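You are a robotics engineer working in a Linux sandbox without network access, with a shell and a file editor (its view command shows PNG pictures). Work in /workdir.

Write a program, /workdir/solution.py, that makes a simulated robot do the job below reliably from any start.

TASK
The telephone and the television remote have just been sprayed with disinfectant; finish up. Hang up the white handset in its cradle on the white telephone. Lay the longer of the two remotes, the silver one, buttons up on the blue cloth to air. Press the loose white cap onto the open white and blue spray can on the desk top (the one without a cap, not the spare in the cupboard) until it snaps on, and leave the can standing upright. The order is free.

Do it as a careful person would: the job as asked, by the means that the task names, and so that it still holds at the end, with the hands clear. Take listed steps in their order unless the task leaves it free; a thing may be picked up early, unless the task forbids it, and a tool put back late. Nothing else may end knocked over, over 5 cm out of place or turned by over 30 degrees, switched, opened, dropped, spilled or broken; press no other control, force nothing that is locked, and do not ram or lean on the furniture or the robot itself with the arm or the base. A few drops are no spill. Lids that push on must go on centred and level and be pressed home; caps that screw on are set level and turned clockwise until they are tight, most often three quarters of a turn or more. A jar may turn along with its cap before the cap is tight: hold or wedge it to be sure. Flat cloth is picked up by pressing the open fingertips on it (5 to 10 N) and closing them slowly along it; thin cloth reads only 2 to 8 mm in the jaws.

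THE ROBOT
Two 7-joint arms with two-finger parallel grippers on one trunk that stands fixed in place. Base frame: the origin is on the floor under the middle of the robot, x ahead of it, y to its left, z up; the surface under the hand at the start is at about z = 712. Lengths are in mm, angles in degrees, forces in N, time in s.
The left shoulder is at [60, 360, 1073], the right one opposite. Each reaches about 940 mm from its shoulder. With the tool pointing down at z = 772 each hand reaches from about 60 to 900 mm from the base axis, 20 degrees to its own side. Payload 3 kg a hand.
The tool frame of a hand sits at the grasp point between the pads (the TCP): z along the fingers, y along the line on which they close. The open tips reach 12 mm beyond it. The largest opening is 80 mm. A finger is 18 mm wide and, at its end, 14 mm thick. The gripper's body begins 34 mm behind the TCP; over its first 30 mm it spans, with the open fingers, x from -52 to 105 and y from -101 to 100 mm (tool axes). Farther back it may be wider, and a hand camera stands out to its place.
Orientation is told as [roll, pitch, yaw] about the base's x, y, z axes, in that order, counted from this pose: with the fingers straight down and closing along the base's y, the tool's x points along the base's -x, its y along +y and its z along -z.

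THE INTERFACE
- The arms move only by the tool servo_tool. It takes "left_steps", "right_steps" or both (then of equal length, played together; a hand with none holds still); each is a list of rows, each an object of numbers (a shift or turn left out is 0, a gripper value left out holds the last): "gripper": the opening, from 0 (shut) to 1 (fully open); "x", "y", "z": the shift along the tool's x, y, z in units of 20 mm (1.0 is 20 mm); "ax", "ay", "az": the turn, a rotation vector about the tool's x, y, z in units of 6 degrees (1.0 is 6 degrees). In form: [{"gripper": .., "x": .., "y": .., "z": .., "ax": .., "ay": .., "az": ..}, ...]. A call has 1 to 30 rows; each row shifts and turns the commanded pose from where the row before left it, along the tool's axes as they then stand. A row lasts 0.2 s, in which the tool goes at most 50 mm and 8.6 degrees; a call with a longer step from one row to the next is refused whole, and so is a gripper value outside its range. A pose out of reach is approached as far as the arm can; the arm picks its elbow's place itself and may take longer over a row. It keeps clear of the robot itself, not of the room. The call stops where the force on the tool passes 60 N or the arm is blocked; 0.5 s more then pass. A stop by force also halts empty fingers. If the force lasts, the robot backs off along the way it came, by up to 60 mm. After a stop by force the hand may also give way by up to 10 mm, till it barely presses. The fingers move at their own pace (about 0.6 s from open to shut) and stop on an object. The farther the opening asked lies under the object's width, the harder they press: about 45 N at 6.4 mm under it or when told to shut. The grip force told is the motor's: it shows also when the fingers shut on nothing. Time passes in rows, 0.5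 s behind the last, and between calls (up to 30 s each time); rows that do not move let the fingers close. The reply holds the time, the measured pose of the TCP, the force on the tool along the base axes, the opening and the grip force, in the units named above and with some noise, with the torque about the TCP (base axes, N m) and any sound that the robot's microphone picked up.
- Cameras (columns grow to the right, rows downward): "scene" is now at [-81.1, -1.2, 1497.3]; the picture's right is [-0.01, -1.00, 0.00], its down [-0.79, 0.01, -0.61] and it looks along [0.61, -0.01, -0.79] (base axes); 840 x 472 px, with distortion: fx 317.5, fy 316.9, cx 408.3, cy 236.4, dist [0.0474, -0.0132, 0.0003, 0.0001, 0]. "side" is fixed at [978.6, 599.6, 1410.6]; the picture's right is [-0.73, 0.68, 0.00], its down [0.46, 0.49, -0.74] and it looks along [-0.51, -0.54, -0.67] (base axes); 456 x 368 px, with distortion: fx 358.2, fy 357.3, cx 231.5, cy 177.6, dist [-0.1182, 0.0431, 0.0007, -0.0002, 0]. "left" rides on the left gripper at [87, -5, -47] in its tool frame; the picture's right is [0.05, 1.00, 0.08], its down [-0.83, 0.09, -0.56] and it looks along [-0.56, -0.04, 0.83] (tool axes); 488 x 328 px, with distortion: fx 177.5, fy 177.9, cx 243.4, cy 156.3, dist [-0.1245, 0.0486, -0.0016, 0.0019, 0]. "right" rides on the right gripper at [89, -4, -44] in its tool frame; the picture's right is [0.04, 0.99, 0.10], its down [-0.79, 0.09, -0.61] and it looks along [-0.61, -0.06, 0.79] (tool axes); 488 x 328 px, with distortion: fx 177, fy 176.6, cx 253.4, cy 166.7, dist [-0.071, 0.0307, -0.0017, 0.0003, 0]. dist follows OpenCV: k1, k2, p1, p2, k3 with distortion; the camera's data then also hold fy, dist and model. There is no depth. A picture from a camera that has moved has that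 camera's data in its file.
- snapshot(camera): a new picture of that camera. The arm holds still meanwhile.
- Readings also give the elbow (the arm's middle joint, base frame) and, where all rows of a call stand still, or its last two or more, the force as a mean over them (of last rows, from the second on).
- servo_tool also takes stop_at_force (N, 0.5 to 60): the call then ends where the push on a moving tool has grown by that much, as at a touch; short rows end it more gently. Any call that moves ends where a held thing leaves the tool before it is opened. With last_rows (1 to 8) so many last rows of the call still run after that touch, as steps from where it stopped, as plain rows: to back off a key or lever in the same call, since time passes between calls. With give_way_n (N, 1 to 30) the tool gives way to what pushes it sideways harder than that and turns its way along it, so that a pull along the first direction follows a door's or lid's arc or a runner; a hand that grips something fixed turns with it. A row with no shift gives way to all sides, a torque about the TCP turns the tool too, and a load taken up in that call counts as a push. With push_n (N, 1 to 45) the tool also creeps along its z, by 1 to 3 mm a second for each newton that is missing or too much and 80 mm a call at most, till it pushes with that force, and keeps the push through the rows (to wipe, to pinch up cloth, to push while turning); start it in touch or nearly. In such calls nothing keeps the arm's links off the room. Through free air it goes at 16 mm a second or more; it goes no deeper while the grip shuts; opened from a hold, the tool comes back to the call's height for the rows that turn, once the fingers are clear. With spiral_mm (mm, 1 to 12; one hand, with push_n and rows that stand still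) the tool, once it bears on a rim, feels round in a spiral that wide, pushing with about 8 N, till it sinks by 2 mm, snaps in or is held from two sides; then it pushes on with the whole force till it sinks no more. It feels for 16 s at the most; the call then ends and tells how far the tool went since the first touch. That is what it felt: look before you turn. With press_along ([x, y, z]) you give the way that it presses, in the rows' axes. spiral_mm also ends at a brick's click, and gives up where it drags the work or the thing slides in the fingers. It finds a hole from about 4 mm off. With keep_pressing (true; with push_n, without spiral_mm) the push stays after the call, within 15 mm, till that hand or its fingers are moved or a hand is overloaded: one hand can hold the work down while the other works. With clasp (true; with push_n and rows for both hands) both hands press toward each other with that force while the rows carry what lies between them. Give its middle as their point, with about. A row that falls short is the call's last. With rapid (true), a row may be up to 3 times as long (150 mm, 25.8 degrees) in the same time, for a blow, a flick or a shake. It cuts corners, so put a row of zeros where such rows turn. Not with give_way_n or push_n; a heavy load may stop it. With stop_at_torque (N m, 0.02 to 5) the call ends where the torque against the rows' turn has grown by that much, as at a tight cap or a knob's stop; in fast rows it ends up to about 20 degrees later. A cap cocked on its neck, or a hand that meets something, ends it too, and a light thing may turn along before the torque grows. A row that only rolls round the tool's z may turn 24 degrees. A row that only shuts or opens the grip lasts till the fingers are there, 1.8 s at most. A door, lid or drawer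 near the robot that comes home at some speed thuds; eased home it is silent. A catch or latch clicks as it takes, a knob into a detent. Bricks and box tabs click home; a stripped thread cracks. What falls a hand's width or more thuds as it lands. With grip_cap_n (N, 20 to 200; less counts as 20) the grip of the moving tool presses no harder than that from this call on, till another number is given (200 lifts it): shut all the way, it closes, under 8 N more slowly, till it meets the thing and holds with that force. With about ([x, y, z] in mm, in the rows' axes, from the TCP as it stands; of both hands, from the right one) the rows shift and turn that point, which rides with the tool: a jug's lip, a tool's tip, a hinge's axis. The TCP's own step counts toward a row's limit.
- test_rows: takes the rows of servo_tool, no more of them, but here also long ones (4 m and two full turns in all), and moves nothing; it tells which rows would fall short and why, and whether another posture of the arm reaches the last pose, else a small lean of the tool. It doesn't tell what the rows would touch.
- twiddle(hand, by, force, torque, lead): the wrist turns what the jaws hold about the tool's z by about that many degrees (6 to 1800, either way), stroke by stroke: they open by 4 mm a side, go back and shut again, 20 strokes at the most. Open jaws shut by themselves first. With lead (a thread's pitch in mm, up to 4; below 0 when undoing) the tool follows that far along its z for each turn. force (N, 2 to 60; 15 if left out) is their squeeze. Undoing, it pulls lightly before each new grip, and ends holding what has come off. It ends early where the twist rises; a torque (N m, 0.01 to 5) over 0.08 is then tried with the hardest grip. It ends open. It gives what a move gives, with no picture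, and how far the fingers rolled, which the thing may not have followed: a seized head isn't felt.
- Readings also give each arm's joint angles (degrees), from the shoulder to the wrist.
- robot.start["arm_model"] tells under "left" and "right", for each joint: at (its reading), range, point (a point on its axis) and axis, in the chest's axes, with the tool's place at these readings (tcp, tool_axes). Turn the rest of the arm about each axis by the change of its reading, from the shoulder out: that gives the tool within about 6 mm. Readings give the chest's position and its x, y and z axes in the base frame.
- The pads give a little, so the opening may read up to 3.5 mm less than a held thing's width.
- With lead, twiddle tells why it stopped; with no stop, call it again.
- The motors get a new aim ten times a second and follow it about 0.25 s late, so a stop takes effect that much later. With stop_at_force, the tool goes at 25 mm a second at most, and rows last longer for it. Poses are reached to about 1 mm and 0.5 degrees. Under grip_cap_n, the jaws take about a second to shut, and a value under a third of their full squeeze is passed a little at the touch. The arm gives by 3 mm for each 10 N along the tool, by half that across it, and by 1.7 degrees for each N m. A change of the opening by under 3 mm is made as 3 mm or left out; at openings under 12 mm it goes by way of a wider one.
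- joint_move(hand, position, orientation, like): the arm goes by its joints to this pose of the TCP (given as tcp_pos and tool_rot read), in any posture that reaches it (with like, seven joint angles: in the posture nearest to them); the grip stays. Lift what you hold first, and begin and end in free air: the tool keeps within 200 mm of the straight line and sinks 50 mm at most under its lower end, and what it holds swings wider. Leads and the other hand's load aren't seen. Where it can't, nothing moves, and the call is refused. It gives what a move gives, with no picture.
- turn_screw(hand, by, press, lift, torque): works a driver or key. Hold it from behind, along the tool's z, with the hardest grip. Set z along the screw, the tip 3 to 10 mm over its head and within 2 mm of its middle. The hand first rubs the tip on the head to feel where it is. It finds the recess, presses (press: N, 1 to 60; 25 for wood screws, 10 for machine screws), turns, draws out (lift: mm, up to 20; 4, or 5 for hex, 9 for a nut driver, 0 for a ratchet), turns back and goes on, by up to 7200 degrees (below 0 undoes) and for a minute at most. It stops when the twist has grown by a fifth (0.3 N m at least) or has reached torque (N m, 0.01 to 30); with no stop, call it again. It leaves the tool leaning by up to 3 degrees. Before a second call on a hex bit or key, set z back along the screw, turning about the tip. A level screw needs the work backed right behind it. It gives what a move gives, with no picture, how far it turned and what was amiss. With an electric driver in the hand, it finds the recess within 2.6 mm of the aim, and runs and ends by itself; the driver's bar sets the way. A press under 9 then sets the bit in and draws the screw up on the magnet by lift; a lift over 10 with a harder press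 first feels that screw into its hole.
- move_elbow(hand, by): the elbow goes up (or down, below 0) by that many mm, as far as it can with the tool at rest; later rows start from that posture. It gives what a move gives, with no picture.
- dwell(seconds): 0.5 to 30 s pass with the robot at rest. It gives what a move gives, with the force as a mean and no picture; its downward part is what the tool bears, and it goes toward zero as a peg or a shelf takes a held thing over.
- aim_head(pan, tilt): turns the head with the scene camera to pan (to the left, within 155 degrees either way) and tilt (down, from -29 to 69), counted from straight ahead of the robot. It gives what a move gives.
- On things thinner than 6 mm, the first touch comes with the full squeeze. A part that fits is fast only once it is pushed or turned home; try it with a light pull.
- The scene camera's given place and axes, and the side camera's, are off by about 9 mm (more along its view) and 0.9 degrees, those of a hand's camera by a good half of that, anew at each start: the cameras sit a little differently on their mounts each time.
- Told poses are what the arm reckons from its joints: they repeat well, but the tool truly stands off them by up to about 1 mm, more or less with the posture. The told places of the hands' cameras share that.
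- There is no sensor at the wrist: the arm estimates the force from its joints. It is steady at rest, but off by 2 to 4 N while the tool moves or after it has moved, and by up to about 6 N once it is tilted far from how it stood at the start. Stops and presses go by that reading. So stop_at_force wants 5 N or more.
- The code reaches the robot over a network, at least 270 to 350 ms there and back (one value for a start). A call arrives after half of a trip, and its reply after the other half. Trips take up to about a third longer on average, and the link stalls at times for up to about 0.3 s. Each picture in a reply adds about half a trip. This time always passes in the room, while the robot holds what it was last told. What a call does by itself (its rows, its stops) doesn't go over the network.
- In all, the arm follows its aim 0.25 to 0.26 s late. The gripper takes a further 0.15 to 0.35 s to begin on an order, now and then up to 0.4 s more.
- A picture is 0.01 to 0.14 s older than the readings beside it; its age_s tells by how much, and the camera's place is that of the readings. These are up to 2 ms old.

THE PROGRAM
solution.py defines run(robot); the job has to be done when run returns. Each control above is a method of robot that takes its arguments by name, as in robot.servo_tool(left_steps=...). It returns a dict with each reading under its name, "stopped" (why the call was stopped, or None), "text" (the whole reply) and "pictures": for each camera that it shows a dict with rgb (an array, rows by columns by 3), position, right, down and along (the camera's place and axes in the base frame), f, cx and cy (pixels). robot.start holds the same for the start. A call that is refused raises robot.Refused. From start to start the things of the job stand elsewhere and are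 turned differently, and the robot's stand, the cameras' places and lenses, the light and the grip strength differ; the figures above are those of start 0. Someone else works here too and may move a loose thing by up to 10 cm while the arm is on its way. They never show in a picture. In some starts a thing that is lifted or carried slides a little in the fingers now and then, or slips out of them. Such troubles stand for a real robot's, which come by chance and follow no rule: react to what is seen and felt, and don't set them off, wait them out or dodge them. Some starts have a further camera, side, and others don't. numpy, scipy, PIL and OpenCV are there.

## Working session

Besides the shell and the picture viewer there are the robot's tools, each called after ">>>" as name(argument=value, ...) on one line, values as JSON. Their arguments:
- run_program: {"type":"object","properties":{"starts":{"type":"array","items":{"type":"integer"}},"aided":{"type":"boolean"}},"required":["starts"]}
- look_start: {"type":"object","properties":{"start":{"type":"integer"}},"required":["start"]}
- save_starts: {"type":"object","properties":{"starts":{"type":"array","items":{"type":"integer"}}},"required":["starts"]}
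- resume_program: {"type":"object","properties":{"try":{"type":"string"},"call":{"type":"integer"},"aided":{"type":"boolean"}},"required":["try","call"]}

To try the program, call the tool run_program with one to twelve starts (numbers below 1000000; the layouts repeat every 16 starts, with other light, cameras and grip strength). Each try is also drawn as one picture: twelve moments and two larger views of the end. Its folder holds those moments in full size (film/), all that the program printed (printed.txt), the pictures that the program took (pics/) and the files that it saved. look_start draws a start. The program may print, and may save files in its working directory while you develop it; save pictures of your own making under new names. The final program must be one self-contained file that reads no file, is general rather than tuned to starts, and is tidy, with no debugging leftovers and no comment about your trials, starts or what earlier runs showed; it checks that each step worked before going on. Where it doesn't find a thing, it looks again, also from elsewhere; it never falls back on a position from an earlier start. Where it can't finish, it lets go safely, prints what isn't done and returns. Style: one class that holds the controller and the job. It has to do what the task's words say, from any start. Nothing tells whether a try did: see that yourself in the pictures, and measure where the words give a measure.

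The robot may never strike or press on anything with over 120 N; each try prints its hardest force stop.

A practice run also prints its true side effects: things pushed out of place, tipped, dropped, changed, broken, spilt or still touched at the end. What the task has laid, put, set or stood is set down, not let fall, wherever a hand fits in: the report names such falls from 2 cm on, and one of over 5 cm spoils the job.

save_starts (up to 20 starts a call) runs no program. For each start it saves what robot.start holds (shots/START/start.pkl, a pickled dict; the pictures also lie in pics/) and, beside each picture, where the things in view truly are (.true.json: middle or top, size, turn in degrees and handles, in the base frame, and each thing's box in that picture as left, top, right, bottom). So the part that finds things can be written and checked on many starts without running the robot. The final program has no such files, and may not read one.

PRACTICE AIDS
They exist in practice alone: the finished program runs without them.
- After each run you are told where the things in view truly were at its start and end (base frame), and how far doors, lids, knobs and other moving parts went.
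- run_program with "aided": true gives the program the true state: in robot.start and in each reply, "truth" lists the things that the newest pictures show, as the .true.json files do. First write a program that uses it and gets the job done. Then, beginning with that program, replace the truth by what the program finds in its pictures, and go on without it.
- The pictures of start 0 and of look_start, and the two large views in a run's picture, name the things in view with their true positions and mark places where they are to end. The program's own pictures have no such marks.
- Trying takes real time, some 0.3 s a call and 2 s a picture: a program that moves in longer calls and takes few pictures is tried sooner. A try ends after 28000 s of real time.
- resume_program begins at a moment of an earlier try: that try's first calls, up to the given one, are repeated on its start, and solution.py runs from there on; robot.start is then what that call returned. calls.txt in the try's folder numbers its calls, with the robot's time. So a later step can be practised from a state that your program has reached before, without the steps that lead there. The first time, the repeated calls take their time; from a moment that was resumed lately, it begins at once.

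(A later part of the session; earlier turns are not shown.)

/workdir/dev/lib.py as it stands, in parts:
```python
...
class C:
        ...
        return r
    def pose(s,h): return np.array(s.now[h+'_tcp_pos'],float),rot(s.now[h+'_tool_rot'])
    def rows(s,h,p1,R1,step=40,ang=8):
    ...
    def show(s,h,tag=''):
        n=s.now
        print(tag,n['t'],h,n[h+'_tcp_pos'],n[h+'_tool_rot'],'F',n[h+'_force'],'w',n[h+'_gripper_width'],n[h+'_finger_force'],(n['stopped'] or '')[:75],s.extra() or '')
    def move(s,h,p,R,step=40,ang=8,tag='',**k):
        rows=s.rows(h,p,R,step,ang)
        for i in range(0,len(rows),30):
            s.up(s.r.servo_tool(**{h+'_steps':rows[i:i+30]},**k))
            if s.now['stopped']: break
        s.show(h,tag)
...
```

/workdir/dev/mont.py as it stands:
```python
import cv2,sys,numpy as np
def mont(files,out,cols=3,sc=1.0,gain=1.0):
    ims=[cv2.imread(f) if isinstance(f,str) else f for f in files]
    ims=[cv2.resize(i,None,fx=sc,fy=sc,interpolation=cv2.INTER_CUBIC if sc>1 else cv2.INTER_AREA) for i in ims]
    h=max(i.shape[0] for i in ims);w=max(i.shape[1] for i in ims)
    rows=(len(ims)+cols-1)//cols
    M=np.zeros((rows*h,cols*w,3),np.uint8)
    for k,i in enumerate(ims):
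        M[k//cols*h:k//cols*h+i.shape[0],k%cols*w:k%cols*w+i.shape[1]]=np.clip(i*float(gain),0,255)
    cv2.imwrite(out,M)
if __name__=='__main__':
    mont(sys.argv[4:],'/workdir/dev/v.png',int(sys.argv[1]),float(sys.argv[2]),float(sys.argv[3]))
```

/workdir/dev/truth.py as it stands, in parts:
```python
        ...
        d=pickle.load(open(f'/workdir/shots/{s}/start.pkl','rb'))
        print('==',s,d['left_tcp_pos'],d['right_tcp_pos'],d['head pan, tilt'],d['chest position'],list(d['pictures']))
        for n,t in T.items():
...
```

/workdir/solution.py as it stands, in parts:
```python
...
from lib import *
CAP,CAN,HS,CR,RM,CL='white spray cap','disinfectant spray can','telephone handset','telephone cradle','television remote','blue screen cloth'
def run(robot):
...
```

```bash
cd /workdir
grep -l "out of reach" runs/008*/out.txt; cat > dev/calib.py <<'E'
import numpy as np, cv2, pickle, sys, glob, time
from types import SimpleNamespace as NS
from scipy.spatial.transform import Rotation as Rot
from scipy.optimize import least_squares
np.set_printoptions(suppress=True,precision=2,linewidth=200)
DOWN=np.diag([-1.,1.,-1.])
def rot(rpy): return Rot.from_euler('xyz',rpy,degrees=True).as_matrix()@DOWN
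def make_view(p):
    v=NS(cam=p['cam'],rgb=p['rgb'],told_pos=np.array(p['position'],float),
         told_axes=Rot.from_matrix(np.column_stack([p['right'],p['down'],p['along']])).as_matrix(),
         f=np.array([p['f'],p['fy']]),c=np.array([p['cx'],p['cy']]),dist=np.array(p['dist'],float),raw=p)
    v.pos,v.axes=v.told_pos,v.told_axes
    return v
def remount(v,d):
    v.pos=v.told_pos+v.told_axes@d[:3]; v.axes=v.told_axes@Rot.from_rotvec(d[3:6],degrees=True).as_matrix()
def project(v,P):
    q=(P-v.pos)@v.axes; z=np.maximum(q[...,2],1e-3)
    x=np.clip(q[...,0]/z,-3,3);y=np.clip(q[...,1]/z,-3,3)
    k1,k2,p1,p2,k3=v.dist; r=x*x+y*y; g=1+r*(k1+r*(k2+r*k3))
    uv=np.stack([x*g+2*p1*x*y+p2*(r+2*x*x),y*g+p1*(r+2*y*y)+2*p2*x*y],-1)*v.f+v.c
    uv[(q[...,2]<5)|(1+3*k1*r+5*k2*r*r<0.1)|(r>5)]=-99
    return uv
def local_rays(v,uv):
    K=np.array([[v.f[0],0,v.c[0]],[0,v.f[1],v.c[1]],[0,0,1]])
    n=cv2.undistortPointsIter(np.asarray(uv,float).reshape(-1,1,2),K,v.dist,None,None,(3,40,1e-6)).reshape(-1,2)
    d=np.c_[n,np.ones(len(n))]; return d/np.linalg.norm(d,axis=1,keepdims=True)
def grid(c,half,res,z):
    xs=np.arange(c[0]+half[0],c[0]-half[0],-res);ys=np.arange(c[1]+half[1],c[1]-half[1],-res)
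    X,Y=np.meshgrid(xs,ys,indexing='ij'); return np.stack([X,Y,np.full_like(X,z)],-1)
def sample(v,img,P,border=0):
    uv=project(v,P).astype(np.float32)
    return cv2.remap(img,uv[...,0],uv[...,1],cv2.INTER_LINEAR,borderMode=cv2.BORDER_CONSTANT,borderValue=border)
def own_mask(v):
    m=np.full(v.rgb.shape[:2],255,np.uint8)
    if v.cam=='scene': return m
    n=v.raw['now'];p=np.array(n[v.cam+'_tcp_pos']);R=rot(n[v.cam+'_tool_rot']);w=n[v.cam+'_gripper_width']/2
    parts=[[(x,s*y,z) for x in(-16,16) for y,z in((w-7,18),(w+22,18),(w-7,-40),(w+45,-40))] for s in(1,-1)]+[[(x,y,z) for x in(-30,30) for y in np.linspace(-110,110,9) for z in(-30,-50)]]
    for q in parts:
        uv=project(v,np.array(q)@R.T+p);uv=uv[uv[:,0]!=-99]
        cv2.fillConvexPoly(m,cv2.convexHull(uv.astype(np.int32)),0)
    return m
def load(d): return [make_view(p) for p in pickle.load(open(d+'/log.pkl','rb'))]
def calibrate(V,centre,z,res=1.5,half=9,reach=30,verbose=False):
    G=grid(centre,(400.,600.),res,z)
    tops=[]
    for v in V:
        g=np.log(cv2.GaussianBlur(v.rgb.astype(np.float32).mean(2),(0,0),0.6)+20)
        ok=cv2.erode((sample(v,own_mask(v),G)>250).astype(np.uint8),np.ones((2*half+3,2*half+3),np.uint8),borderValue=0)
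        d=G-v.pos; dist=np.linalg.norm(d,axis=-1)
        ok[-d[...,2]/dist<0.5]=0
        tops.append((sample(v,g,G),ok))
    M=[]
    for i,(a,oka) in enumerate(tops):
        pts=cv2.goodFeaturesToTrack(a,150,0.02,10,mask=oka,blockSize=9)
        if pts is None: continue
        for c,r in pts.reshape(-1,2).astype(int):
            patch=a[r-half:r+half+1,c-half:c+half+1]
            for j,(b,okb) in enumerate(tops):
                if j<=i or not okb[r,c]: continue
                r0,c0=max(r-half-reach,0),max(c-half-reach,0)
                s=cv2.matchTemplate(b[r0:r+half+reach+1,c0:c+half+reach+1],patch,cv2.TM_CCOEFF_NORMED)
                _,best,_,(x,y)=cv2.minMaxLoc(s)
                if best<0.85 or not(0<x<s.shape[1]-1 and 0<y<s.shape[0]-1) or not okb[r0+y+half,c0+x+half]: continue
                n=s[y-1:y+2,x-1:x+2].astype(float)
                gr=np.array([n[2,1]-n[0,1],n[1,2]-n[1,0]])/2;hxy=(n[2,2]+n[0,0]-n[0,2]-n[2,0])/4
                H=np.array([[n[2,1]+n[0,1]-2*n[1,1],hxy],[hxy,n[1,2]+n[1,0]-2*n[1,1]]])
                s[max(y-3,0):y+4,max(x-3,0):x+4]=0
                if 1-s.max()<1.8*(1-best) or np.linalg.det(H)<1e-6: continue
                o=-np.linalg.solve(H,gr)
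                Q=G[r0+y+half,c0+x+half]-[o[0]*res,o[1]*res,0]
                M.append((i,j,*((G[r,c]-V[i].pos)@V[i].axes),*((Q-V[j].pos)@V[j].axes)))
    M=np.array(M);I,J=M[:,0].astype(int),M[:,1].astype(int);A,B=M[:,2:5],M[:,5:8]
    F=np.array([v.f[0] for v in V])
    sig=0.25*np.hypot(A[:,2]/F[I],B[:,2]/F[J])
    cams=sorted({v.cam for v in V})
    def gaps(x):
        for v in V: remount(v,x[6*cams.index(v.cam):][:6])
        P=np.array([v.pos for v in V]);R=np.array([v.axes for v in V])
        a=np.einsum('nij,nj->ni',R[I],A);b=np.einsum('nij,nj->ni',R[J],B)
        n=np.cross(P[J]-P[I],a+b);n/=np.linalg.norm(n,axis=1,keepdims=True)
        return ((a-b)*n).sum(1)/sig
    prior=np.concatenate([np.array([3,3,4,.3,.3,.3])*(1.8 if c=='scene' else 1) for c in cams])
    x=np.zeros(6*len(cams))
    for sc in (8,3,1):
        r=least_squares(lambda x:np.r_[gaps(x),x/prior],x,loss='cauchy',f_scale=sc,x_scale=prior);x=r.x
    e=gaps(x)
    sd=np.sqrt(np.diag(np.linalg.inv(r.jac.T@r.jac)))
    if verbose: print(len(M),'inl',(abs(e)<2).mean().round(2),'med',np.median(abs(e)).round(2),x.reshape(-1,6).round(1).tolist(),'sd',sd[:6])
    return dict(zip(cams,x.reshape(-1,6)))
if __name__=='__main__':
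    for d in sorted(glob.glob('/workdir/runs/008*')):
        V=load(d);T=V[-1].raw['truth'];cl=T['blue screen cloth']['centre']
        S=[v for v in V if v.raw['tag']=='survey']
        t=time.time();print(d[-7:],end=' ')
        m=calibrate(S,(cl[0]+200,cl[1]-130),cl[2]+15,verbose=True)
        for v in V: remount(v,m[v.cam])
        m2=calibrate(V,(cl[0]+200,cl[1]-130),cl[2]+15,reach=20)
        print('     all views diff',(m2['left']-m['left']),(m2['right']-m['right']),round(time.time()-t,1))
        pickle.dump(m2,open(d+'/mount.pkl','wb'))
E
python3 dev/calib.py
```

```text
_start1 467 inl 0.72 med 0.78 [[5.3, -3.4, -1.8, -0.2, 0.1, 0.1], [1.2, -2.6, 1.2, -0.3, -0.3, -1.0], [-3.5, -3.5, -9.3, -0.4, -0.4, -0.3]] sd [0.33 0.53 0.51 0.08 0.04 0.02]
     all views diff [-0.38 -0.27 -0.27 -0.03  0.04 -0.03] [ 0.06 -0.12 -0.21 -0.02 -0.03 -0.03] 1.5
start11 479 inl 0.75 med 0.83 [[0.9, 1.6, 17.3, -0.3, 0.1, -0.6], [4.8, -5.1, 6.0, 0.1, 0.7, 0.8], [4.8, -12.6, 4.4, -0.1, 0.1, 0.5]] sd [0.29 0.46 0.59 0.06 0.05 0.03]
     all views diff [-0.18 -0.68 -0.31 -0.07  0.02 -0.01] [-0.18 -1.27  0.15 -0.13  0.    0.03] 1.3
start12 659 inl 0.75 med 0.94 [[3.7, 3.5, -12.3, 0.1, 0.1, 0.2], [1.0, 1.0, -0.2, 0.1, -0.7, -0.1], [5.1, -5.6, 0.4, -0.5, 0.4, -0.7]] sd [0.3  0.34 0.47 0.04 0.04 0.02]
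     all views diff [-0.33 -0.52 -0.12 -0.05  0.05  0.01] [-0.48  0.14 -0.06  0.05  0.05  0.01] 1.4
start14 514 inl 0.78 med 0.77 [[-1.6, 0.4, -1.2, -0.2, -0.3, 0.4], [-5.0, 6.0, 11.8, 0.2, -0.4, -0.0], [0.3, -12.6, 5.0, -0.9, 0.8, -1.2]] sd [0.34 0.37 0.42 0.05 0.05 0.03]
     all views diff [-0.36 -0.3  -0.66 -0.04  0.04 -0.01] [-0.05  0.76 -0.32  0.08  0.01 -0.03] 1.3
start15 499 inl 0.75 med 0.81 [[-5.0, -0.4, 3.4, 0.1, -0.1, -0.4], [3.6, 4.7, 5.0, 0.5, 0.4, -0.5], [0.4, -6.3, -17.9, -0.6, -0.4, 0.4]] sd [0.29 0.51 0.48 0.07 0.04 0.03]
     all views diff [-0.24 -0.06 -0.23 -0.01  0.03 -0.01] [ 0.05 -0.47  0.02 -0.08 -0.01 -0.  ] 1.4
_start2 413 inl 0.77 med 0.84 [[6.2, -1.3, -10.0, -0.0, -0.0, -0.5], [-3.3, -4.8, 11.1, 0.1, -0.1, -0.1], [10.3, -14.4, -2.5, -0.4, -0.6, 0.7]] sd [0.34 0.43 0.74 0.06 0.05 0.03]
     all views diff [-0.27  0.17 -0.75  0.02  0.02  0.02] [ 0.18  1.11 -1.05  0.14 -0.03  0.02] 1.3
_start3 337 inl 0.74 med 0.81 [[0.6, -1.4, 5.2, 0.3, 0.1, 0.2], [0.5, -0.5, 6.7, -0.2, -0.2, 0.0], [2.3, -3.3, -6.6, -0.5, -0.0, 0.7]] sd [0.39 0.65 0.66 0.1  0.05 0.03]
     all views diff [ 0.74  0.32 -0.4   0.09 -0.11 -0.03] [-0.18 -0.24  0.58 -0.    0.01 -0.  ] 1.3
_start4 401 inl 0.74 med 0.81 [[2.5, 0.1, -0.4, -0.2, -0.6, 0.2], [0.7, 3.5, -0.7, -0.1, 0.2, 0.5], [11.1, 11.9, 9.7, 0.1, -0.5, 0.3]] sd [0.32 0.37 0.54 0.05 0.04 0.02]
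     all views diff [-0.19 -0.22  0.04  0.05  0.03 -0.04] [-0.55 -0.86  0.74 -0.08  0.03 -0.01] 1.3
_start5 559 inl 0.78 med 0.75 [[3.6, -2.1, 0.6, 0.0, 0.4, -0.0], [-2.7, -1.2, -9.6, -0.1, 0.5, -0.6], [-6.4, 0.1, -10.0, -0.4, 0.2, 1.0]] sd [0.26 0.41 0.5  0.06 0.04 0.02]
     all views diff [-0.28 -0.29  0.29 -0.01  0.03 -0.01] [ 0.2   0.78  0.32  0.12 -0.03  0.  ] 1.4
_start6 525 inl 0.71 med 0.85 [[1.9, 1.0, -4.3, -0.2, -0.0, 0.3], [4.9, -1.2, 1.8, -0.5, 0.1, 0.5], [2.7, -1.5, 7.0, -1.2, 0.2, -0.2]] sd [0.28 0.39 0.48 0.05 0.04 0.02]
     all views diff [-0.37 -0.24 -0.67 -0.03  0.04  0.01] [-0.14  0.68 -0.74  0.08  0.03 -0.  ] 1.4
_start8 447 inl 0.77 med 0.77 [[5.3, 3.2, 3.1, 0.2, 0.6, -0.1], [0.2, -0.1, 0.7, 0.0, 0.0, -0.2], [3.3, 0.3, 0.2, -0.3, 0.2, 0.1]] sd [0.32 0.36 0.48 0.05 0.04 0.02]
     all views diff [-0.09 -0.38 -0.15 -0.05  0.01 -0.02] [-0.1   0.14 -0.28  0.04  0.03 -0.01] 1.4
_start9 569 inl 0.74 med 0.78 [[4.7, -5.5, 6.5, 0.2, -0.7, 0.2], [2.5, 5.2, -2.9, 0.1, 0.3, 0.4], [-0.7, -0.2, 5.2, 0.1, 0.8, -0.1]] sd [0.26 0.33 0.49 0.04 0.03 0.02]
     all views diff [-0.27 -0.45 -0.05 -0.05  0.03  0.01] [-0.5  -0.15 -0.35 -0.02  0.06  0.02] 1.4
```

```bash
cd /workdir && sed -i 's/np.array(\[3,3,4,.3,.3,.3\])/np.array([4,4,8,.35,.35,.35])/' dev/calib.py && cat > dev/c6.py <<'E'
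from calib import *
V=load('/workdir/runs/006_start0')
S=[V[i] for i in list(range(15))]; m1=calibrate(S,(580,50),730,verbose=True)
S=[V[i] for i in list(range(24,40))]; m2=calibrate(S,(580,50),730,verbose=True)
m1['right']=m2['right'];pickle.dump(m1,open('/workdir/runs/006_start0/mount.pkl','wb'))
for v in V: remount(v,m1[v.cam])
def ortho(v,c,yaw,z,half,res=0.4):
    G=grid((0,0),half,res,0.)@Rot.from_euler('z',yaw,degrees=True).as_matrix().T+[c[0],c[1],z]
    im=np.ascontiguousarray(np.clip(sample(v,v.rgb,G)[...,::-1]*1.5,0,255).astype(np.uint8))
    for k in range(-100,101,20):
        r=int((half[0]-k)/res);cv2.line(im,(0,r),(8,r),(0,255,255));cv2.putText(im,str(k),(10,r+4),0,.35,(0,255,255))
        r=int((half[1]-k)/res);cv2.line(im,(r,0),(r,8),(0,255,255));cv2.putText(im,str(k),(r-8,20),0,.35,(0,255,255))
        for j in range(-100,101,20): cv2.circle(im,(r,int((half[0]-j)/res)),1,(0,0,255))
    return im
cv2.imwrite('/workdir/dev/v.png',np.hstack([ortho(V[12],(661,279.6),-1,744,(130,100)),ortho(V[5],(572.3,95),35,742,(130,50)),ortho(V[33],(349,-193),175,734,(130,50)),cv2.resize(np.clip(V[27].rgb[0:325,150:350,::-1]*1.5,0,255).astype(np.uint8),None,fx=2,fy=2,interpolation=cv2.INTER_CUBIC)]))
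E
cd dev && python3 c6.py
```

```text
903 inl 0.72 med 1.09 [[-3.5, 0.6, 2.1, -0.4, 0.6, 0.1], [8.8, 1.5, -18.9, 0.8, 0.1, 0.5]] sd [0.13 0.18 0.22 0.03 0.03 0.02]
408 inl 0.7 med 0.97 [[3.1, -1.6, -4.6, 0.0, -0.4, -0.2]] sd [0.22 0.7  0.72 0.06 0.03 0.03]
```

View /workdir/dev/v.png

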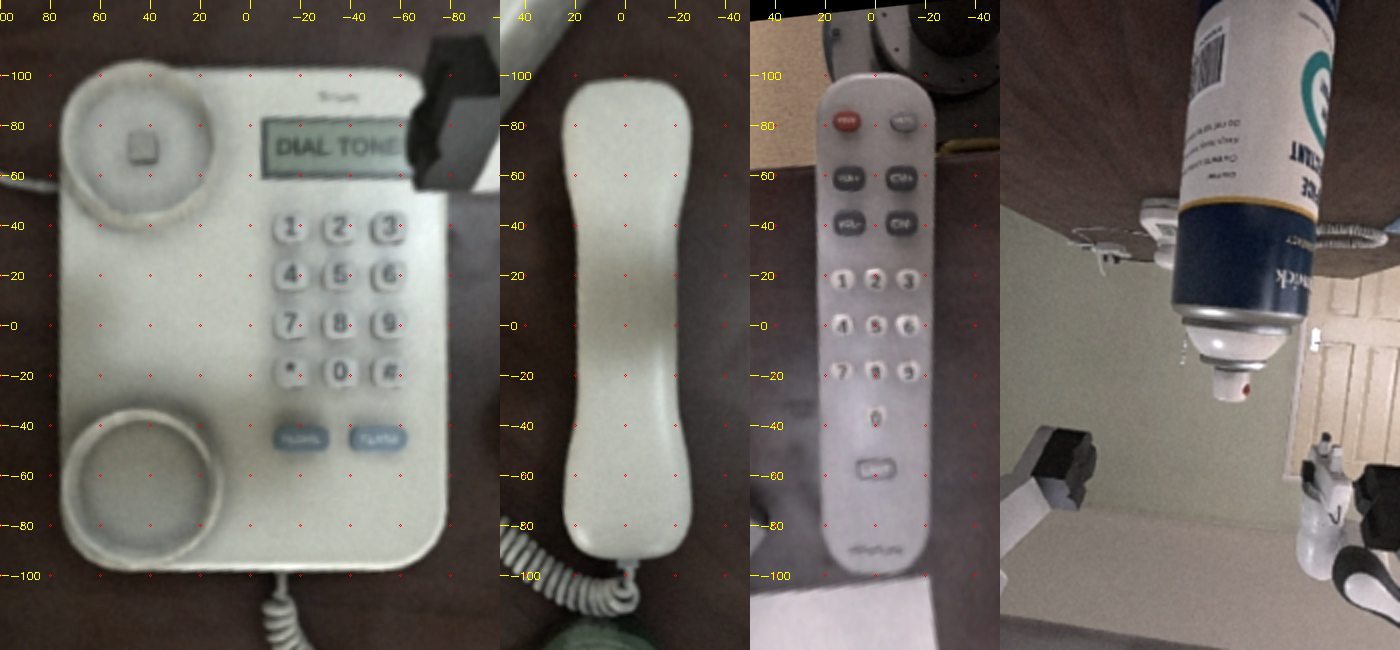

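```bash
cd /workdir && cat > dev/p1.py <<'E'
"""Hang up the handset, lay the long remote on the cloth and snap the cap onto the spray can.

The robot surveys the desk with its head and both hand cameras, works out from these pictures how
the cameras truly sit, and finds each thing by fitting its outline. Lengths are in mm, angles in
degrees, forces in N; places are in the base frame unless said otherwise.
"""
from itertools import product
from types import SimpleNamespace as Record

import cv2
import numpy as np
from scipy.ndimage import gaussian_filter1d, maximum_filter
from scipy.optimize import least_squares
from scipy.spatial.transform import Rotation

UP = np.array([0.0, 0.0, 1.0])
TOOL_DOWN = np.diag([-1.0, 1.0, -1.0])
SIDE = {"left": 1, "right": -1}
OTHER = {"left": "right", "right": "left"}
FULL_OPENING = 80.0
OFF_PICTURE = -99.0


# ---------------------------------------------------------------- geometry

def unit(vectors):
    return vectors / np.maximum(np.linalg.norm(vectors, axis=-1, keepdims=True), 1e-9)


def wrap(angle, period=360.0):
    return (angle + period / 2) % period - period / 2


def turn(vector):
    """The rotation matrix of a rotation vector."""
    return cv2.Rodrigues(np.radians(np.asarray(vector, float)))[0]


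def turn_of(matrix):
    return Rotation.from_matrix(matrix).as_rotvec(degrees=True)


def heading(vector):
    return float(np.degrees(np.arctan2(vector[1], vector[0])))


def changed(record, **fields):
    return Record(**{**vars(record), **fields})


def placed(thing, points):
    """Points of a thing's model, in the base frame."""
    return thing.pos + thing.scale * np.asarray(points, float) @ thing.axes.T


def grid(middle, half, step, z):
    """A level grid of points, with x along its rows and y along its columns."""
    xs, ys = (np.arange(middle[i] - half[i], middle[i] + half[i] + 1e-6, step) for i in (0, 1))
    x, y = np.meshgrid(xs, ys, indexing="ij")
    return np.stack([x, y, np.full(x.shape, float(z))], -1)


# ---------------------------------------------------------------- shapes
# A shape is a list of convex parts. Its origin is under its middle, its x along its length.
# The sizes are nominal: the scale of the workplace is measured.

def slab(half_x, half_y, corner, levels, at=(0, 0)):
    """A block with round corners; levels are (z, inset)."""
    angles = np.radians(np.add.outer(np.arange(4) * 90, np.linspace(0, 90, 9)).ravel())
    rim = np.c_[np.cos(angles), np.sin(angles)]
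    centres = np.repeat([[1, 1], [-1, 1], [-1, -1], [1, -1]], 9, 0) * [half_x - corner, half_y - corner]
    return np.vstack([np.c_[centres + rim * (corner - inset) + at, np.full(36, z)] for z, inset in levels])


def lathe(levels, at=(0, 0)):
    """A round body; levels are (z, radius)."""
    return slab(0, 0, 0, [(z, -radius) for z, radius in levels], at)


def bar(sections):
    """The pieces of a rounded bar; sections are (x, half width, lowest z, highest z)."""
    angles = np.radians(np.arange(0, 360, 15))
    y, z = (np.sign(c) * abs(c) ** 0.7 for c in (np.cos(angles), np.sin(angles)))
    rings = [np.c_[np.full(24, x), y * half, (low + high) / 2 + z * (high - low) / 2]
             for x, half, low, high in sections]
    return [np.vstack(pair) for pair in zip(rings, rings[1:])]


#SHAPES

# ---------------------------------------------------------------- pictures

def make_view(camera, picture):
    axes = Rotation.from_matrix(np.column_stack([picture[k] for k in ("right", "down", "along")])).as_matrix()
    pos = np.array(picture["position"], float)
    rgb = cv2.GaussianBlur(np.asarray(picture["rgb"], np.float32), (0, 0), 0.6)
    return Record(camera=camera, rgb=rgb, grey=rgb.mean(2), told_pos=pos, told_axes=axes, pos=pos, axes=axes,
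                  focal=np.array([picture["f"], picture.get("fy", picture["f"])], float),
                  centre=np.array([picture["cx"], picture["cy"]], float),
                  dist=np.array(picture.get("dist", np.zeros(5)), float),
                  clear=np.ones(rgb.shape[:2], np.float32))


def remount(view, offset):
    """Correct a view's pose by a shift and a turn in the camera's own axes."""
    view.pos = view.told_pos + view.told_axes @ offset[:3]
    view.axes = view.told_axes @ turn(offset[3:])


def project(view, points):
    local = (points - view.pos) @ view.axes
    depth = np.maximum(local[..., 2], 1e-3)
    x, y = np.clip(local[..., 0] / depth, -3, 3), np.clip(local[..., 1] / depth, -3, 3)
    k1, k2, p1, p2, k3 = view.dist
    r = x * x + y * y
    gain = 1 + r * (k1 + r * (k2 + r * k3))
    pixels = np.stack([x * gain + 2 * p1 * x * y + p2 * (r + 2 * x * x),
                       y * gain + p1 * (r + 2 * y * y) + 2 * p2 * x * y], -1) * view.focal + view.centre
    pixels[(depth < 4) | (r > 5) | (1 + 3 * k1 * r + 5 * k2 * r * r < 0.1)] = OFF_PICTURE
    return pixels


def read(image, pixels):
    """An image's values at pixel positions; 0 outside it."""
    where = np.asarray(pixels, np.float32)
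    flat = where.ndim == 2
    values = cv2.remap(image, where[None] if flat else where, None, cv2.INTER_LINEAR,
                       borderMode=cv2.BORDER_CONSTANT, borderValue=0)
    return values[0] if flat else values


def blank(view, points, mask=None):
    """Mark the picture as blocked where the hull of these points lies."""
    pixels = project(view, points)
    pixels = pixels[pixels[:, 0] != OFF_PICTURE]
    if len(pixels) > 2:
        cv2.fillConvexPoly(view.clear if mask is None else mask, cv2.convexHull(pixels.astype(np.int32)), 0.0)


def match_patches(views, plane, half=9, reach=30):
    """Pairs of sights of one spot: the two views' numbers and the spot in each camera's axes."""
    step = plane[1, 0, 0] - plane[0, 0, 0]
    maps = []
    for view in views:
        pixels = project(view, plane)
        usable = (read(view.clear, pixels) > 0.99) & (unit(view.pos - plane)[..., 2] > 0.45)
        usable = cv2.erode(usable.astype(np.uint8), np.ones((2 * half + 3,) * 2, np.uint8), borderValue=0)
        maps.append((read(np.log(view.grey + 20), pixels), usable))
    pairs = []
    for i, (image, usable) in enumerate(maps):
        corners = cv2.goodFeaturesToTrack(image, 150, 0.02, 10, mask=usable, blockSize=9)
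        corners = [] if corners is None else corners.reshape(-1, 2).astype(int)
        for (col, row), j in product(corners, range(len(maps))):
            if j == i or not maps[j][1][row, col]:
                continue
            top, left = max(row - half - reach, 0), max(col - half - reach, 0)
            fit = cv2.matchTemplate(maps[j][0][top:row + half + reach + 1, left:col + half + reach + 1],
                                    image[row - half:row + half + 1, col - half:col + half + 1],
                                    cv2.TM_CCOEFF_NORMED)
            _, best, _, (c, r) = cv2.minMaxLoc(fit)
            near = fit[max(r - 1, 0):r + 2, max(c - 1, 0):c + 2].astype(float)
            fit[max(r - 3, 0):r + 4, max(c - 3, 0):c + 4] = 0
            r, c = top + r + half, left + c + half
            if best < 0.85 or near.size < 9 or 1 - fit.max() < 1.8 * (1 - best) or not maps[j][1][r, c]:
                continue
            cross = (near[2, 2] + near[0, 0] - near[0, 2] - near[2, 0]) / 4
            bend = np.array([[near[:, 1] @ [1, -2, 1], cross], [cross, near[1] @ [1, -2, 1]]])
            if np.linalg.det(bend) > 1e-6:
                shift = np.linalg.solve(bend, [near[0, 1] - near[2, 1], near[1, 0] - near[1, 2]]) * step / 2
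                pairs.append([i, j, *((plane[row, col] - views[i].pos) @ views[i].axes),
                              *((plane[r, c] + [*shift, 0] - views[j].pos) @ views[j].axes)])
    return np.array(pairs).reshape(-1, 8)


def solve_mounts(views, pairs):
    """The correction of each camera's mount that makes the paired sight lines meet."""
    first, second = pairs[:, :2].astype(int).T
    focal = np.array([view.focal[0] for view in views])
    noise = 0.25 * np.hypot(pairs[:, 4] / focal[first], pairs[:, 7] / focal[second])
    cameras = sorted({view.camera for view in views})
    likely = np.concatenate([np.array([4, 4, 8, 0.35, 0.35, 0.35]) * (1 if c in SIDE else 1.8) for c in cameras])

    def misses(offsets):
        for view in views:
            remount(view, offsets.reshape(-1, 6)[cameras.index(view.camera)])
        pos, axes = np.array([view.pos for view in views]), np.array([view.axes for view in views])
        a = np.einsum("nij,nj->ni", axes[first], pairs[:, 2:5])
        b = np.einsum("nij,nj->ni", axes[second], pairs[:, 5:])
        across = unit(np.cross(pos[second] - pos[first], a + b))
        return np.r_[((a - b) * across).sum(1) / noise, offsets / likely]

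    offsets = np.zeros(len(likely))
    for tolerance in (8, 3, 1):
        offsets = least_squares(misses, offsets, loss="cauchy", f_scale=tolerance, x_scale=likely).x
    return dict(zip(cameras, offsets.reshape(-1, 6)))


# ---------------------------------------------------------------- outlines

def outline(view, thing, spacing=3.0):
    """Model points on a thing's outline in a view, with their pixels and outward normals."""
    hulls, points, tangents, beyond = [], [], [], []
    for part in SHAPES[thing.kind]:
        local = (placed(thing, part) - view.pos) @ view.axes
        ahead = local[:, 2] > 4
        if ahead.sum() < 3:
            continue
        flat = local[ahead, :2] / local[ahead, 2:] * view.focal[0]
        order = cv2.convexHull(flat.astype(np.float32), returnPoints=False).ravel()
        corners, solid = flat[order], part[ahead][order]
        sides, solid_sides = np.roll(corners, -1, 0) - corners, np.roll(solid, -1, 0) - solid
        normals = unit(sides[:, ::-1] * [1, -1])
        lengths = np.linalg.norm(sides, axis=1)
        run = np.r_[0, np.cumsum(np.minimum(lengths, 300))]
        along = np.interp(np.arange(spacing / 2, run[-1], spacing), run, np.arange(len(run)))
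        side, share = along.astype(int), (along % 1)[:, None]
        hulls.append((normals[lengths > 0.01], (normals * corners).sum(1)[lengths > 0.01]))
        points.append(solid[side] + share * solid_sides[side])
        tangents.append(unit(solid_sides[side]))
        beyond.append(corners[side] + share * sides[side] + 0.3 * normals[side])
    if not hulls:
        return np.zeros((0, 3)), np.zeros((0, 2)), np.zeros((0, 2))
    points, tangents, beyond = np.vstack(points), np.vstack(tangents), np.vstack(beyond)
    keep = ~np.any([(beyond @ normals.T < limits).all(1) for normals, limits in hulls], 0)
    for low, high in DARK_BANDS.get(thing.kind, ()):
        keep &= (points[:, 2] < low) | (points[:, 2] > high)
    pixels = project(view, placed(thing, points[keep]))
    sides = project(view, placed(thing, points[keep] + 0.1 * tangents[keep])) - pixels
    return points[keep], pixels, unit(sides[:, ::-1] * [1, -1])


def find_edges(view, thing, search):
    """Where light turns to dark across the visible outline, within search mm of it."""
    points, pixels, normals = outline(view, thing)
    if not len(points):
        return None
    seen = (read(view.clear, pixels + 2 * normals) > 0.99) & (read(view.clear, pixels - 2 * normals) > 0.99)
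    if seen.sum() < 8:
        return None
    points, pixels, normals = points[seen], pixels[seen], normals[seen]
    per_mm = view.focal[0] / np.linalg.norm(placed(thing, points) - view.pos, axis=1)
    span = np.clip(search * per_mm, 2.0, 40.0)[:, None]
    steps = np.arange(-np.ceil(span.max()) - 3, np.ceil(span.max()) + 3.1, 0.5)
    across = pixels[:, None] + steps[None, :, None] * normals[:, None]
    aside = (normals[:, ::-1] * [1, -1])[:, None]
    profile = np.mean([read(view.grey, across + k * aside) for k in (-1, 0, 1)], 0)
    usable = gaussian_filter1d(np.min([read(view.clear, across + k * aside) for k in (-1, 1)], 0), 1.5) > 0.99
    fall = -2 * gaussian_filter1d(profile, 1.0, order=1)
    contrast = fall / (profile + 10) * usable
    peak = (fall >= np.roll(fall, 1, 1)) & (fall > np.roll(fall, -1, 1)) & (abs(steps) <= span)
    merit = np.where(peak, contrast, 0) * (1 - 0.6 * (steps / span) ** 2)
    row, best = np.arange(len(points)), np.clip(merit.argmax(1), 1, len(steps) - 2)
    before, at, after = (fall[row, best + k] for k in (-1, 0, 1))
    gap = steps[best] + 0.25 * (before - after) / np.minimum(before - 2 * at + after, -1e-6)
    weight = np.clip((contrast[row, best] - 0.03) / 0.12, 0, 1) * peak[row, best]
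    return Record(points=points, pixels=pixels, normals=normals, gap=gap * (weight > 0), weight=weight,
                  noise=np.hypot(0.4, 0.35 * per_mm))


def nudged(thing, move):
    """A thing shifted (3 numbers), turned (3) and grown (1)."""
    return changed(thing, pos=thing.pos + move[:3], axes=turn(move[3:6]) @ thing.axes,
                   scale=thing.scale * (1 + move[6]))


def fit_outline(views, thing, freedoms, searches=(12, 8, 5, 3, 2, 2)):
    """Fit a thing to the edges in the views. Each freedom is a move of a size to be expected.

    The result's support is the share of its visible outline that lies on an edge.
    """
    freedoms = np.asarray(freedoms, float)
    total = np.zeros(len(freedoms))
    for search in searches:
        slopes, gaps, weights, tolerances = [], [], [], []
        trials = [nudged(thing, 0.01 * move) for move in freedoms]
        for view in views:
            edges = find_edges(view, thing, search)
            if edges is None:
                continue
            slope = np.array([((project(view, placed(trial, edges.points)) - edges.pixels) * edges.normals).sum(1)
                              for trial in trials]).T
            slopes.append(100 * slope / edges.noise[:, None])
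            gaps.append(edges.gap / edges.noise)
            weights.append(edges.weight * (abs(slope) < 20).all(1))
        if not gaps:
            return changed(thing, support=0.0, seen=0)
        slope, gap, weight = np.vstack(slopes), np.concatenate(gaps), np.concatenate(weights)
        step = np.zeros(len(freedoms))
        for tolerance in np.geomspace(search, max(1.2, search / 4), 5):
            trust = 0.3 * weight / (1 + ((gap - slope @ step) / tolerance) ** 2) ** 2
            step = np.linalg.solve(slope.T @ (slope * trust[:, None]) + np.eye(len(step)),
                                   slope.T @ (trust * gap) - total)
        total += step
        thing = nudged(thing, step @ freedoms)
    return changed(thing, support=float(np.mean(weight * (abs(gap - slope @ step) < 2))), seen=len(gap))
E
cat > dev/shapefit.py <<'E'
import sys,pickle,numpy as np,cv2
import p1
from p1 import *
import calib
from mont import mont
np.set_printoptions(suppress=True,precision=2,linewidth=200)
p1.SHAPES={};p1.DARK_BANDS={'can':[(-1,14),(92,135)]}
def load(d):
    m=pickle.load(open(d+'/mount.pkl','rb'));out=[]
    for p in pickle.load(open(d+'/log.pkl','rb')):
        v=make_view(p['cam'],p);remount(v,m[p['cam']]);o=calib.make_view(p);calib.remount(o,m[p['cam']]);v.clear=(calib.own_mask(o)>0).astype(np.float32);v.raw=p;out.append(v)
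    return out
def handset(q):
    xs=[0,30,45,60,75,86,92,q[0]];half=list(zip(xs,q[1:9],q[9:17],q[17:25]))
    sec=[(-x,*r) for x,*r in half[:0:-1]]+half
    return bar(sec)+[lathe([(0,q[25]),(5,q[26]),(22,q[27])],(s*q[28],0)) for s in(1,-1)]
def phone(q): return [slab(q[0],q[1],q[2],[(q[3],q[4]),(q[5],0),(32,q[6])])]+[lathe([(32,q[7]),(40,q[7])],(q[8]+s*68,q[9])) for s in(1,-1)]
def remote(q): return [slab(q[0],q[1],q[2],[(2,q[3]),(8,q[4]),(18,0),(22,q[5])])]
def cap(q): return [lathe([(0,q[0]),(q[1]-3,q[2]),(q[1],q[3])])]
def can(q): return [lathe([(0,q[0]),(132,q[0]),(139,q[1])]),lathe([(139,q[2]),(146,q[3]),(153,q[4]),(159,q[5])]),lathe([(159,q[6]),(q[7],q[8])])]
def draw(v,t,pad=25,size=420):
    e=find_edges(v,t,3);_,px,_=outline(v,t);px=px[px[:,0]>-90]
    lo=px.min(0)-pad;hi=px.max(0)+pad;s=size/(hi-lo).max()
    im=cv2.warpAffine(np.clip(v.rgb[...,::-1]*1.5,0,255).astype(np.uint8),np.array([[s,0,-lo[0]*s],[0,s,-lo[1]*s]]),(size,size),flags=cv2.INTER_CUBIC)
    for p in px: cv2.circle(im,tuple(((p-lo)*s).round().astype(int)),1,(0,0,255),-1)
    return im
if __name__=='__main__':
    V=load('/workdir/runs/006_start0');ims=[]
    for kind,fn,q,pos,yaw,idx in [
     ('handset',handset,[95.5, 19.5,19.5,21.5,24.5,25.5,24,19,10, 23,23,21,18,16,16,18,22, 42,42,42,41,39,36,32,28, 21,23,23,68],(572.3,95),35,[5,6,7,9,4,8,2,3]),
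     ('phone',phone,[101,78,23,4,1,28,2,32,1,43.5],(663,279.6),-1,[10,11,13,12,1,2,3,4,8]),
     ('remote',remote,[101,24,20,3,0.5,1.5],(349,-193),175,[33,34,32,35]),
     ('cap',cap,[27,43.5,26.5,25],(326,40),0,[37,38,36,39]),
     ('can',can,[30.5,28.5,24,22,15,15,7.5,176,7],(635,-61),0,[26,29,31,30,25,28,24])]:
        q=np.array(q,float);q0=q.copy();t=Record(kind=kind,pos=np.array([*pos,712.]),axes=turn([0,0,yaw]),scale=1.)
        F=np.diag([2,2,.5,0,0,2,0])[[0,1,2,5]]
        for it in range(12):
            p1.SHAPES[kind]=fn(q);t=fit_outline([V[i] for i in idx],t,F,(3,));t.pos[2]=712
            A=[];b=[];w=[]
            E=[(V[i],find_edges(V[i],t,3 if it<6 else 2)) for i in idx];E=[(v,e) for v,e in E if e is not None]
            def dist(v,e):
                _,px,n=outline(v,t,1.0);k=np.linalg.norm(e.pixels[:,None]-px[None],axis=2).argmin(1)
                return ((px[k]-e.pixels)*n[k]).sum(1)/e.noise
            base=np.concatenate([dist(v,e) for v,e in E])
            for k in range(len(q)):
                qq=q.copy();qq[k]+=0.5;p1.SHAPES[kind]=fn(qq);A.append(np.clip((np.concatenate([dist(v,e) for v,e in E])-base)/0.5,-4,4))
            A=np.array(A).T;b=np.concatenate([e.gap/e.noise for v,e in E]);w=np.concatenate([e.weight for v,e in E])/(1+(b/2)**2)**2
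            q=q+np.linalg.solve(A.T@(A*w[:,None])+np.eye(len(q))*6,A.T@(w*b)-1*(q-q0))
        p1.SHAPES[kind]=fn(q);t=fit_outline([V[i] for i in idx],t,F,(3,2))
        print(kind,q.round(1).tolist(),t.pos,heading(t.axes[:,0]),t.support)
        ims+=[draw(V[i],t) for i in idx[:3 if kind in('handset','phone') else 2]]
    mont(ims,'/workdir/dev/v.png',4)
E
cd dev && time python3 shapefit.py
```

```text
handset [95.3, 19.6, 19.5, 21.7, 24.6, 25.9, 23.4, 18.9, 10.8, 21.6, 21.1, 20.7, 18.1, 14.1, 14.4, 17.7, 22.0, 43.0, 43.1, 43.3, 43.1, 42.1, 39.5, 35.5, 27.6, 21.5, 23.9, 25.8, 66.6] [573.75  95.14 712.  ] 35.190166985303996 0.9923874139785767
phone [102.2, 79.0, 26.1, 5.4, 1.1, 27.5, 2.3, 29.2, 0.6, 44.0] [663.9  278.57 711.92] -0.9138740082453993 0.9701220393180847
remote [101.2, 23.0, 18.2, 2.9, -0.1, 1.3] [ 347.96 -193.25  712.01] 175.76919448469698 0.7363402843475342
cap [27.8, 42.8, 27.1, 26.4] [325.82  40.45 712.01] 4.1548819350665545 1.0
can [31.0, 28.9, 24.0, 23.3, 15.0, 15.9, 8.5, 175.9, 7.6] [634.85 -60.55 712.02] 4.247727041443139 0.7485581040382385
real	0m26.731s
user	0m27.271s
sys	0m0.411s
```

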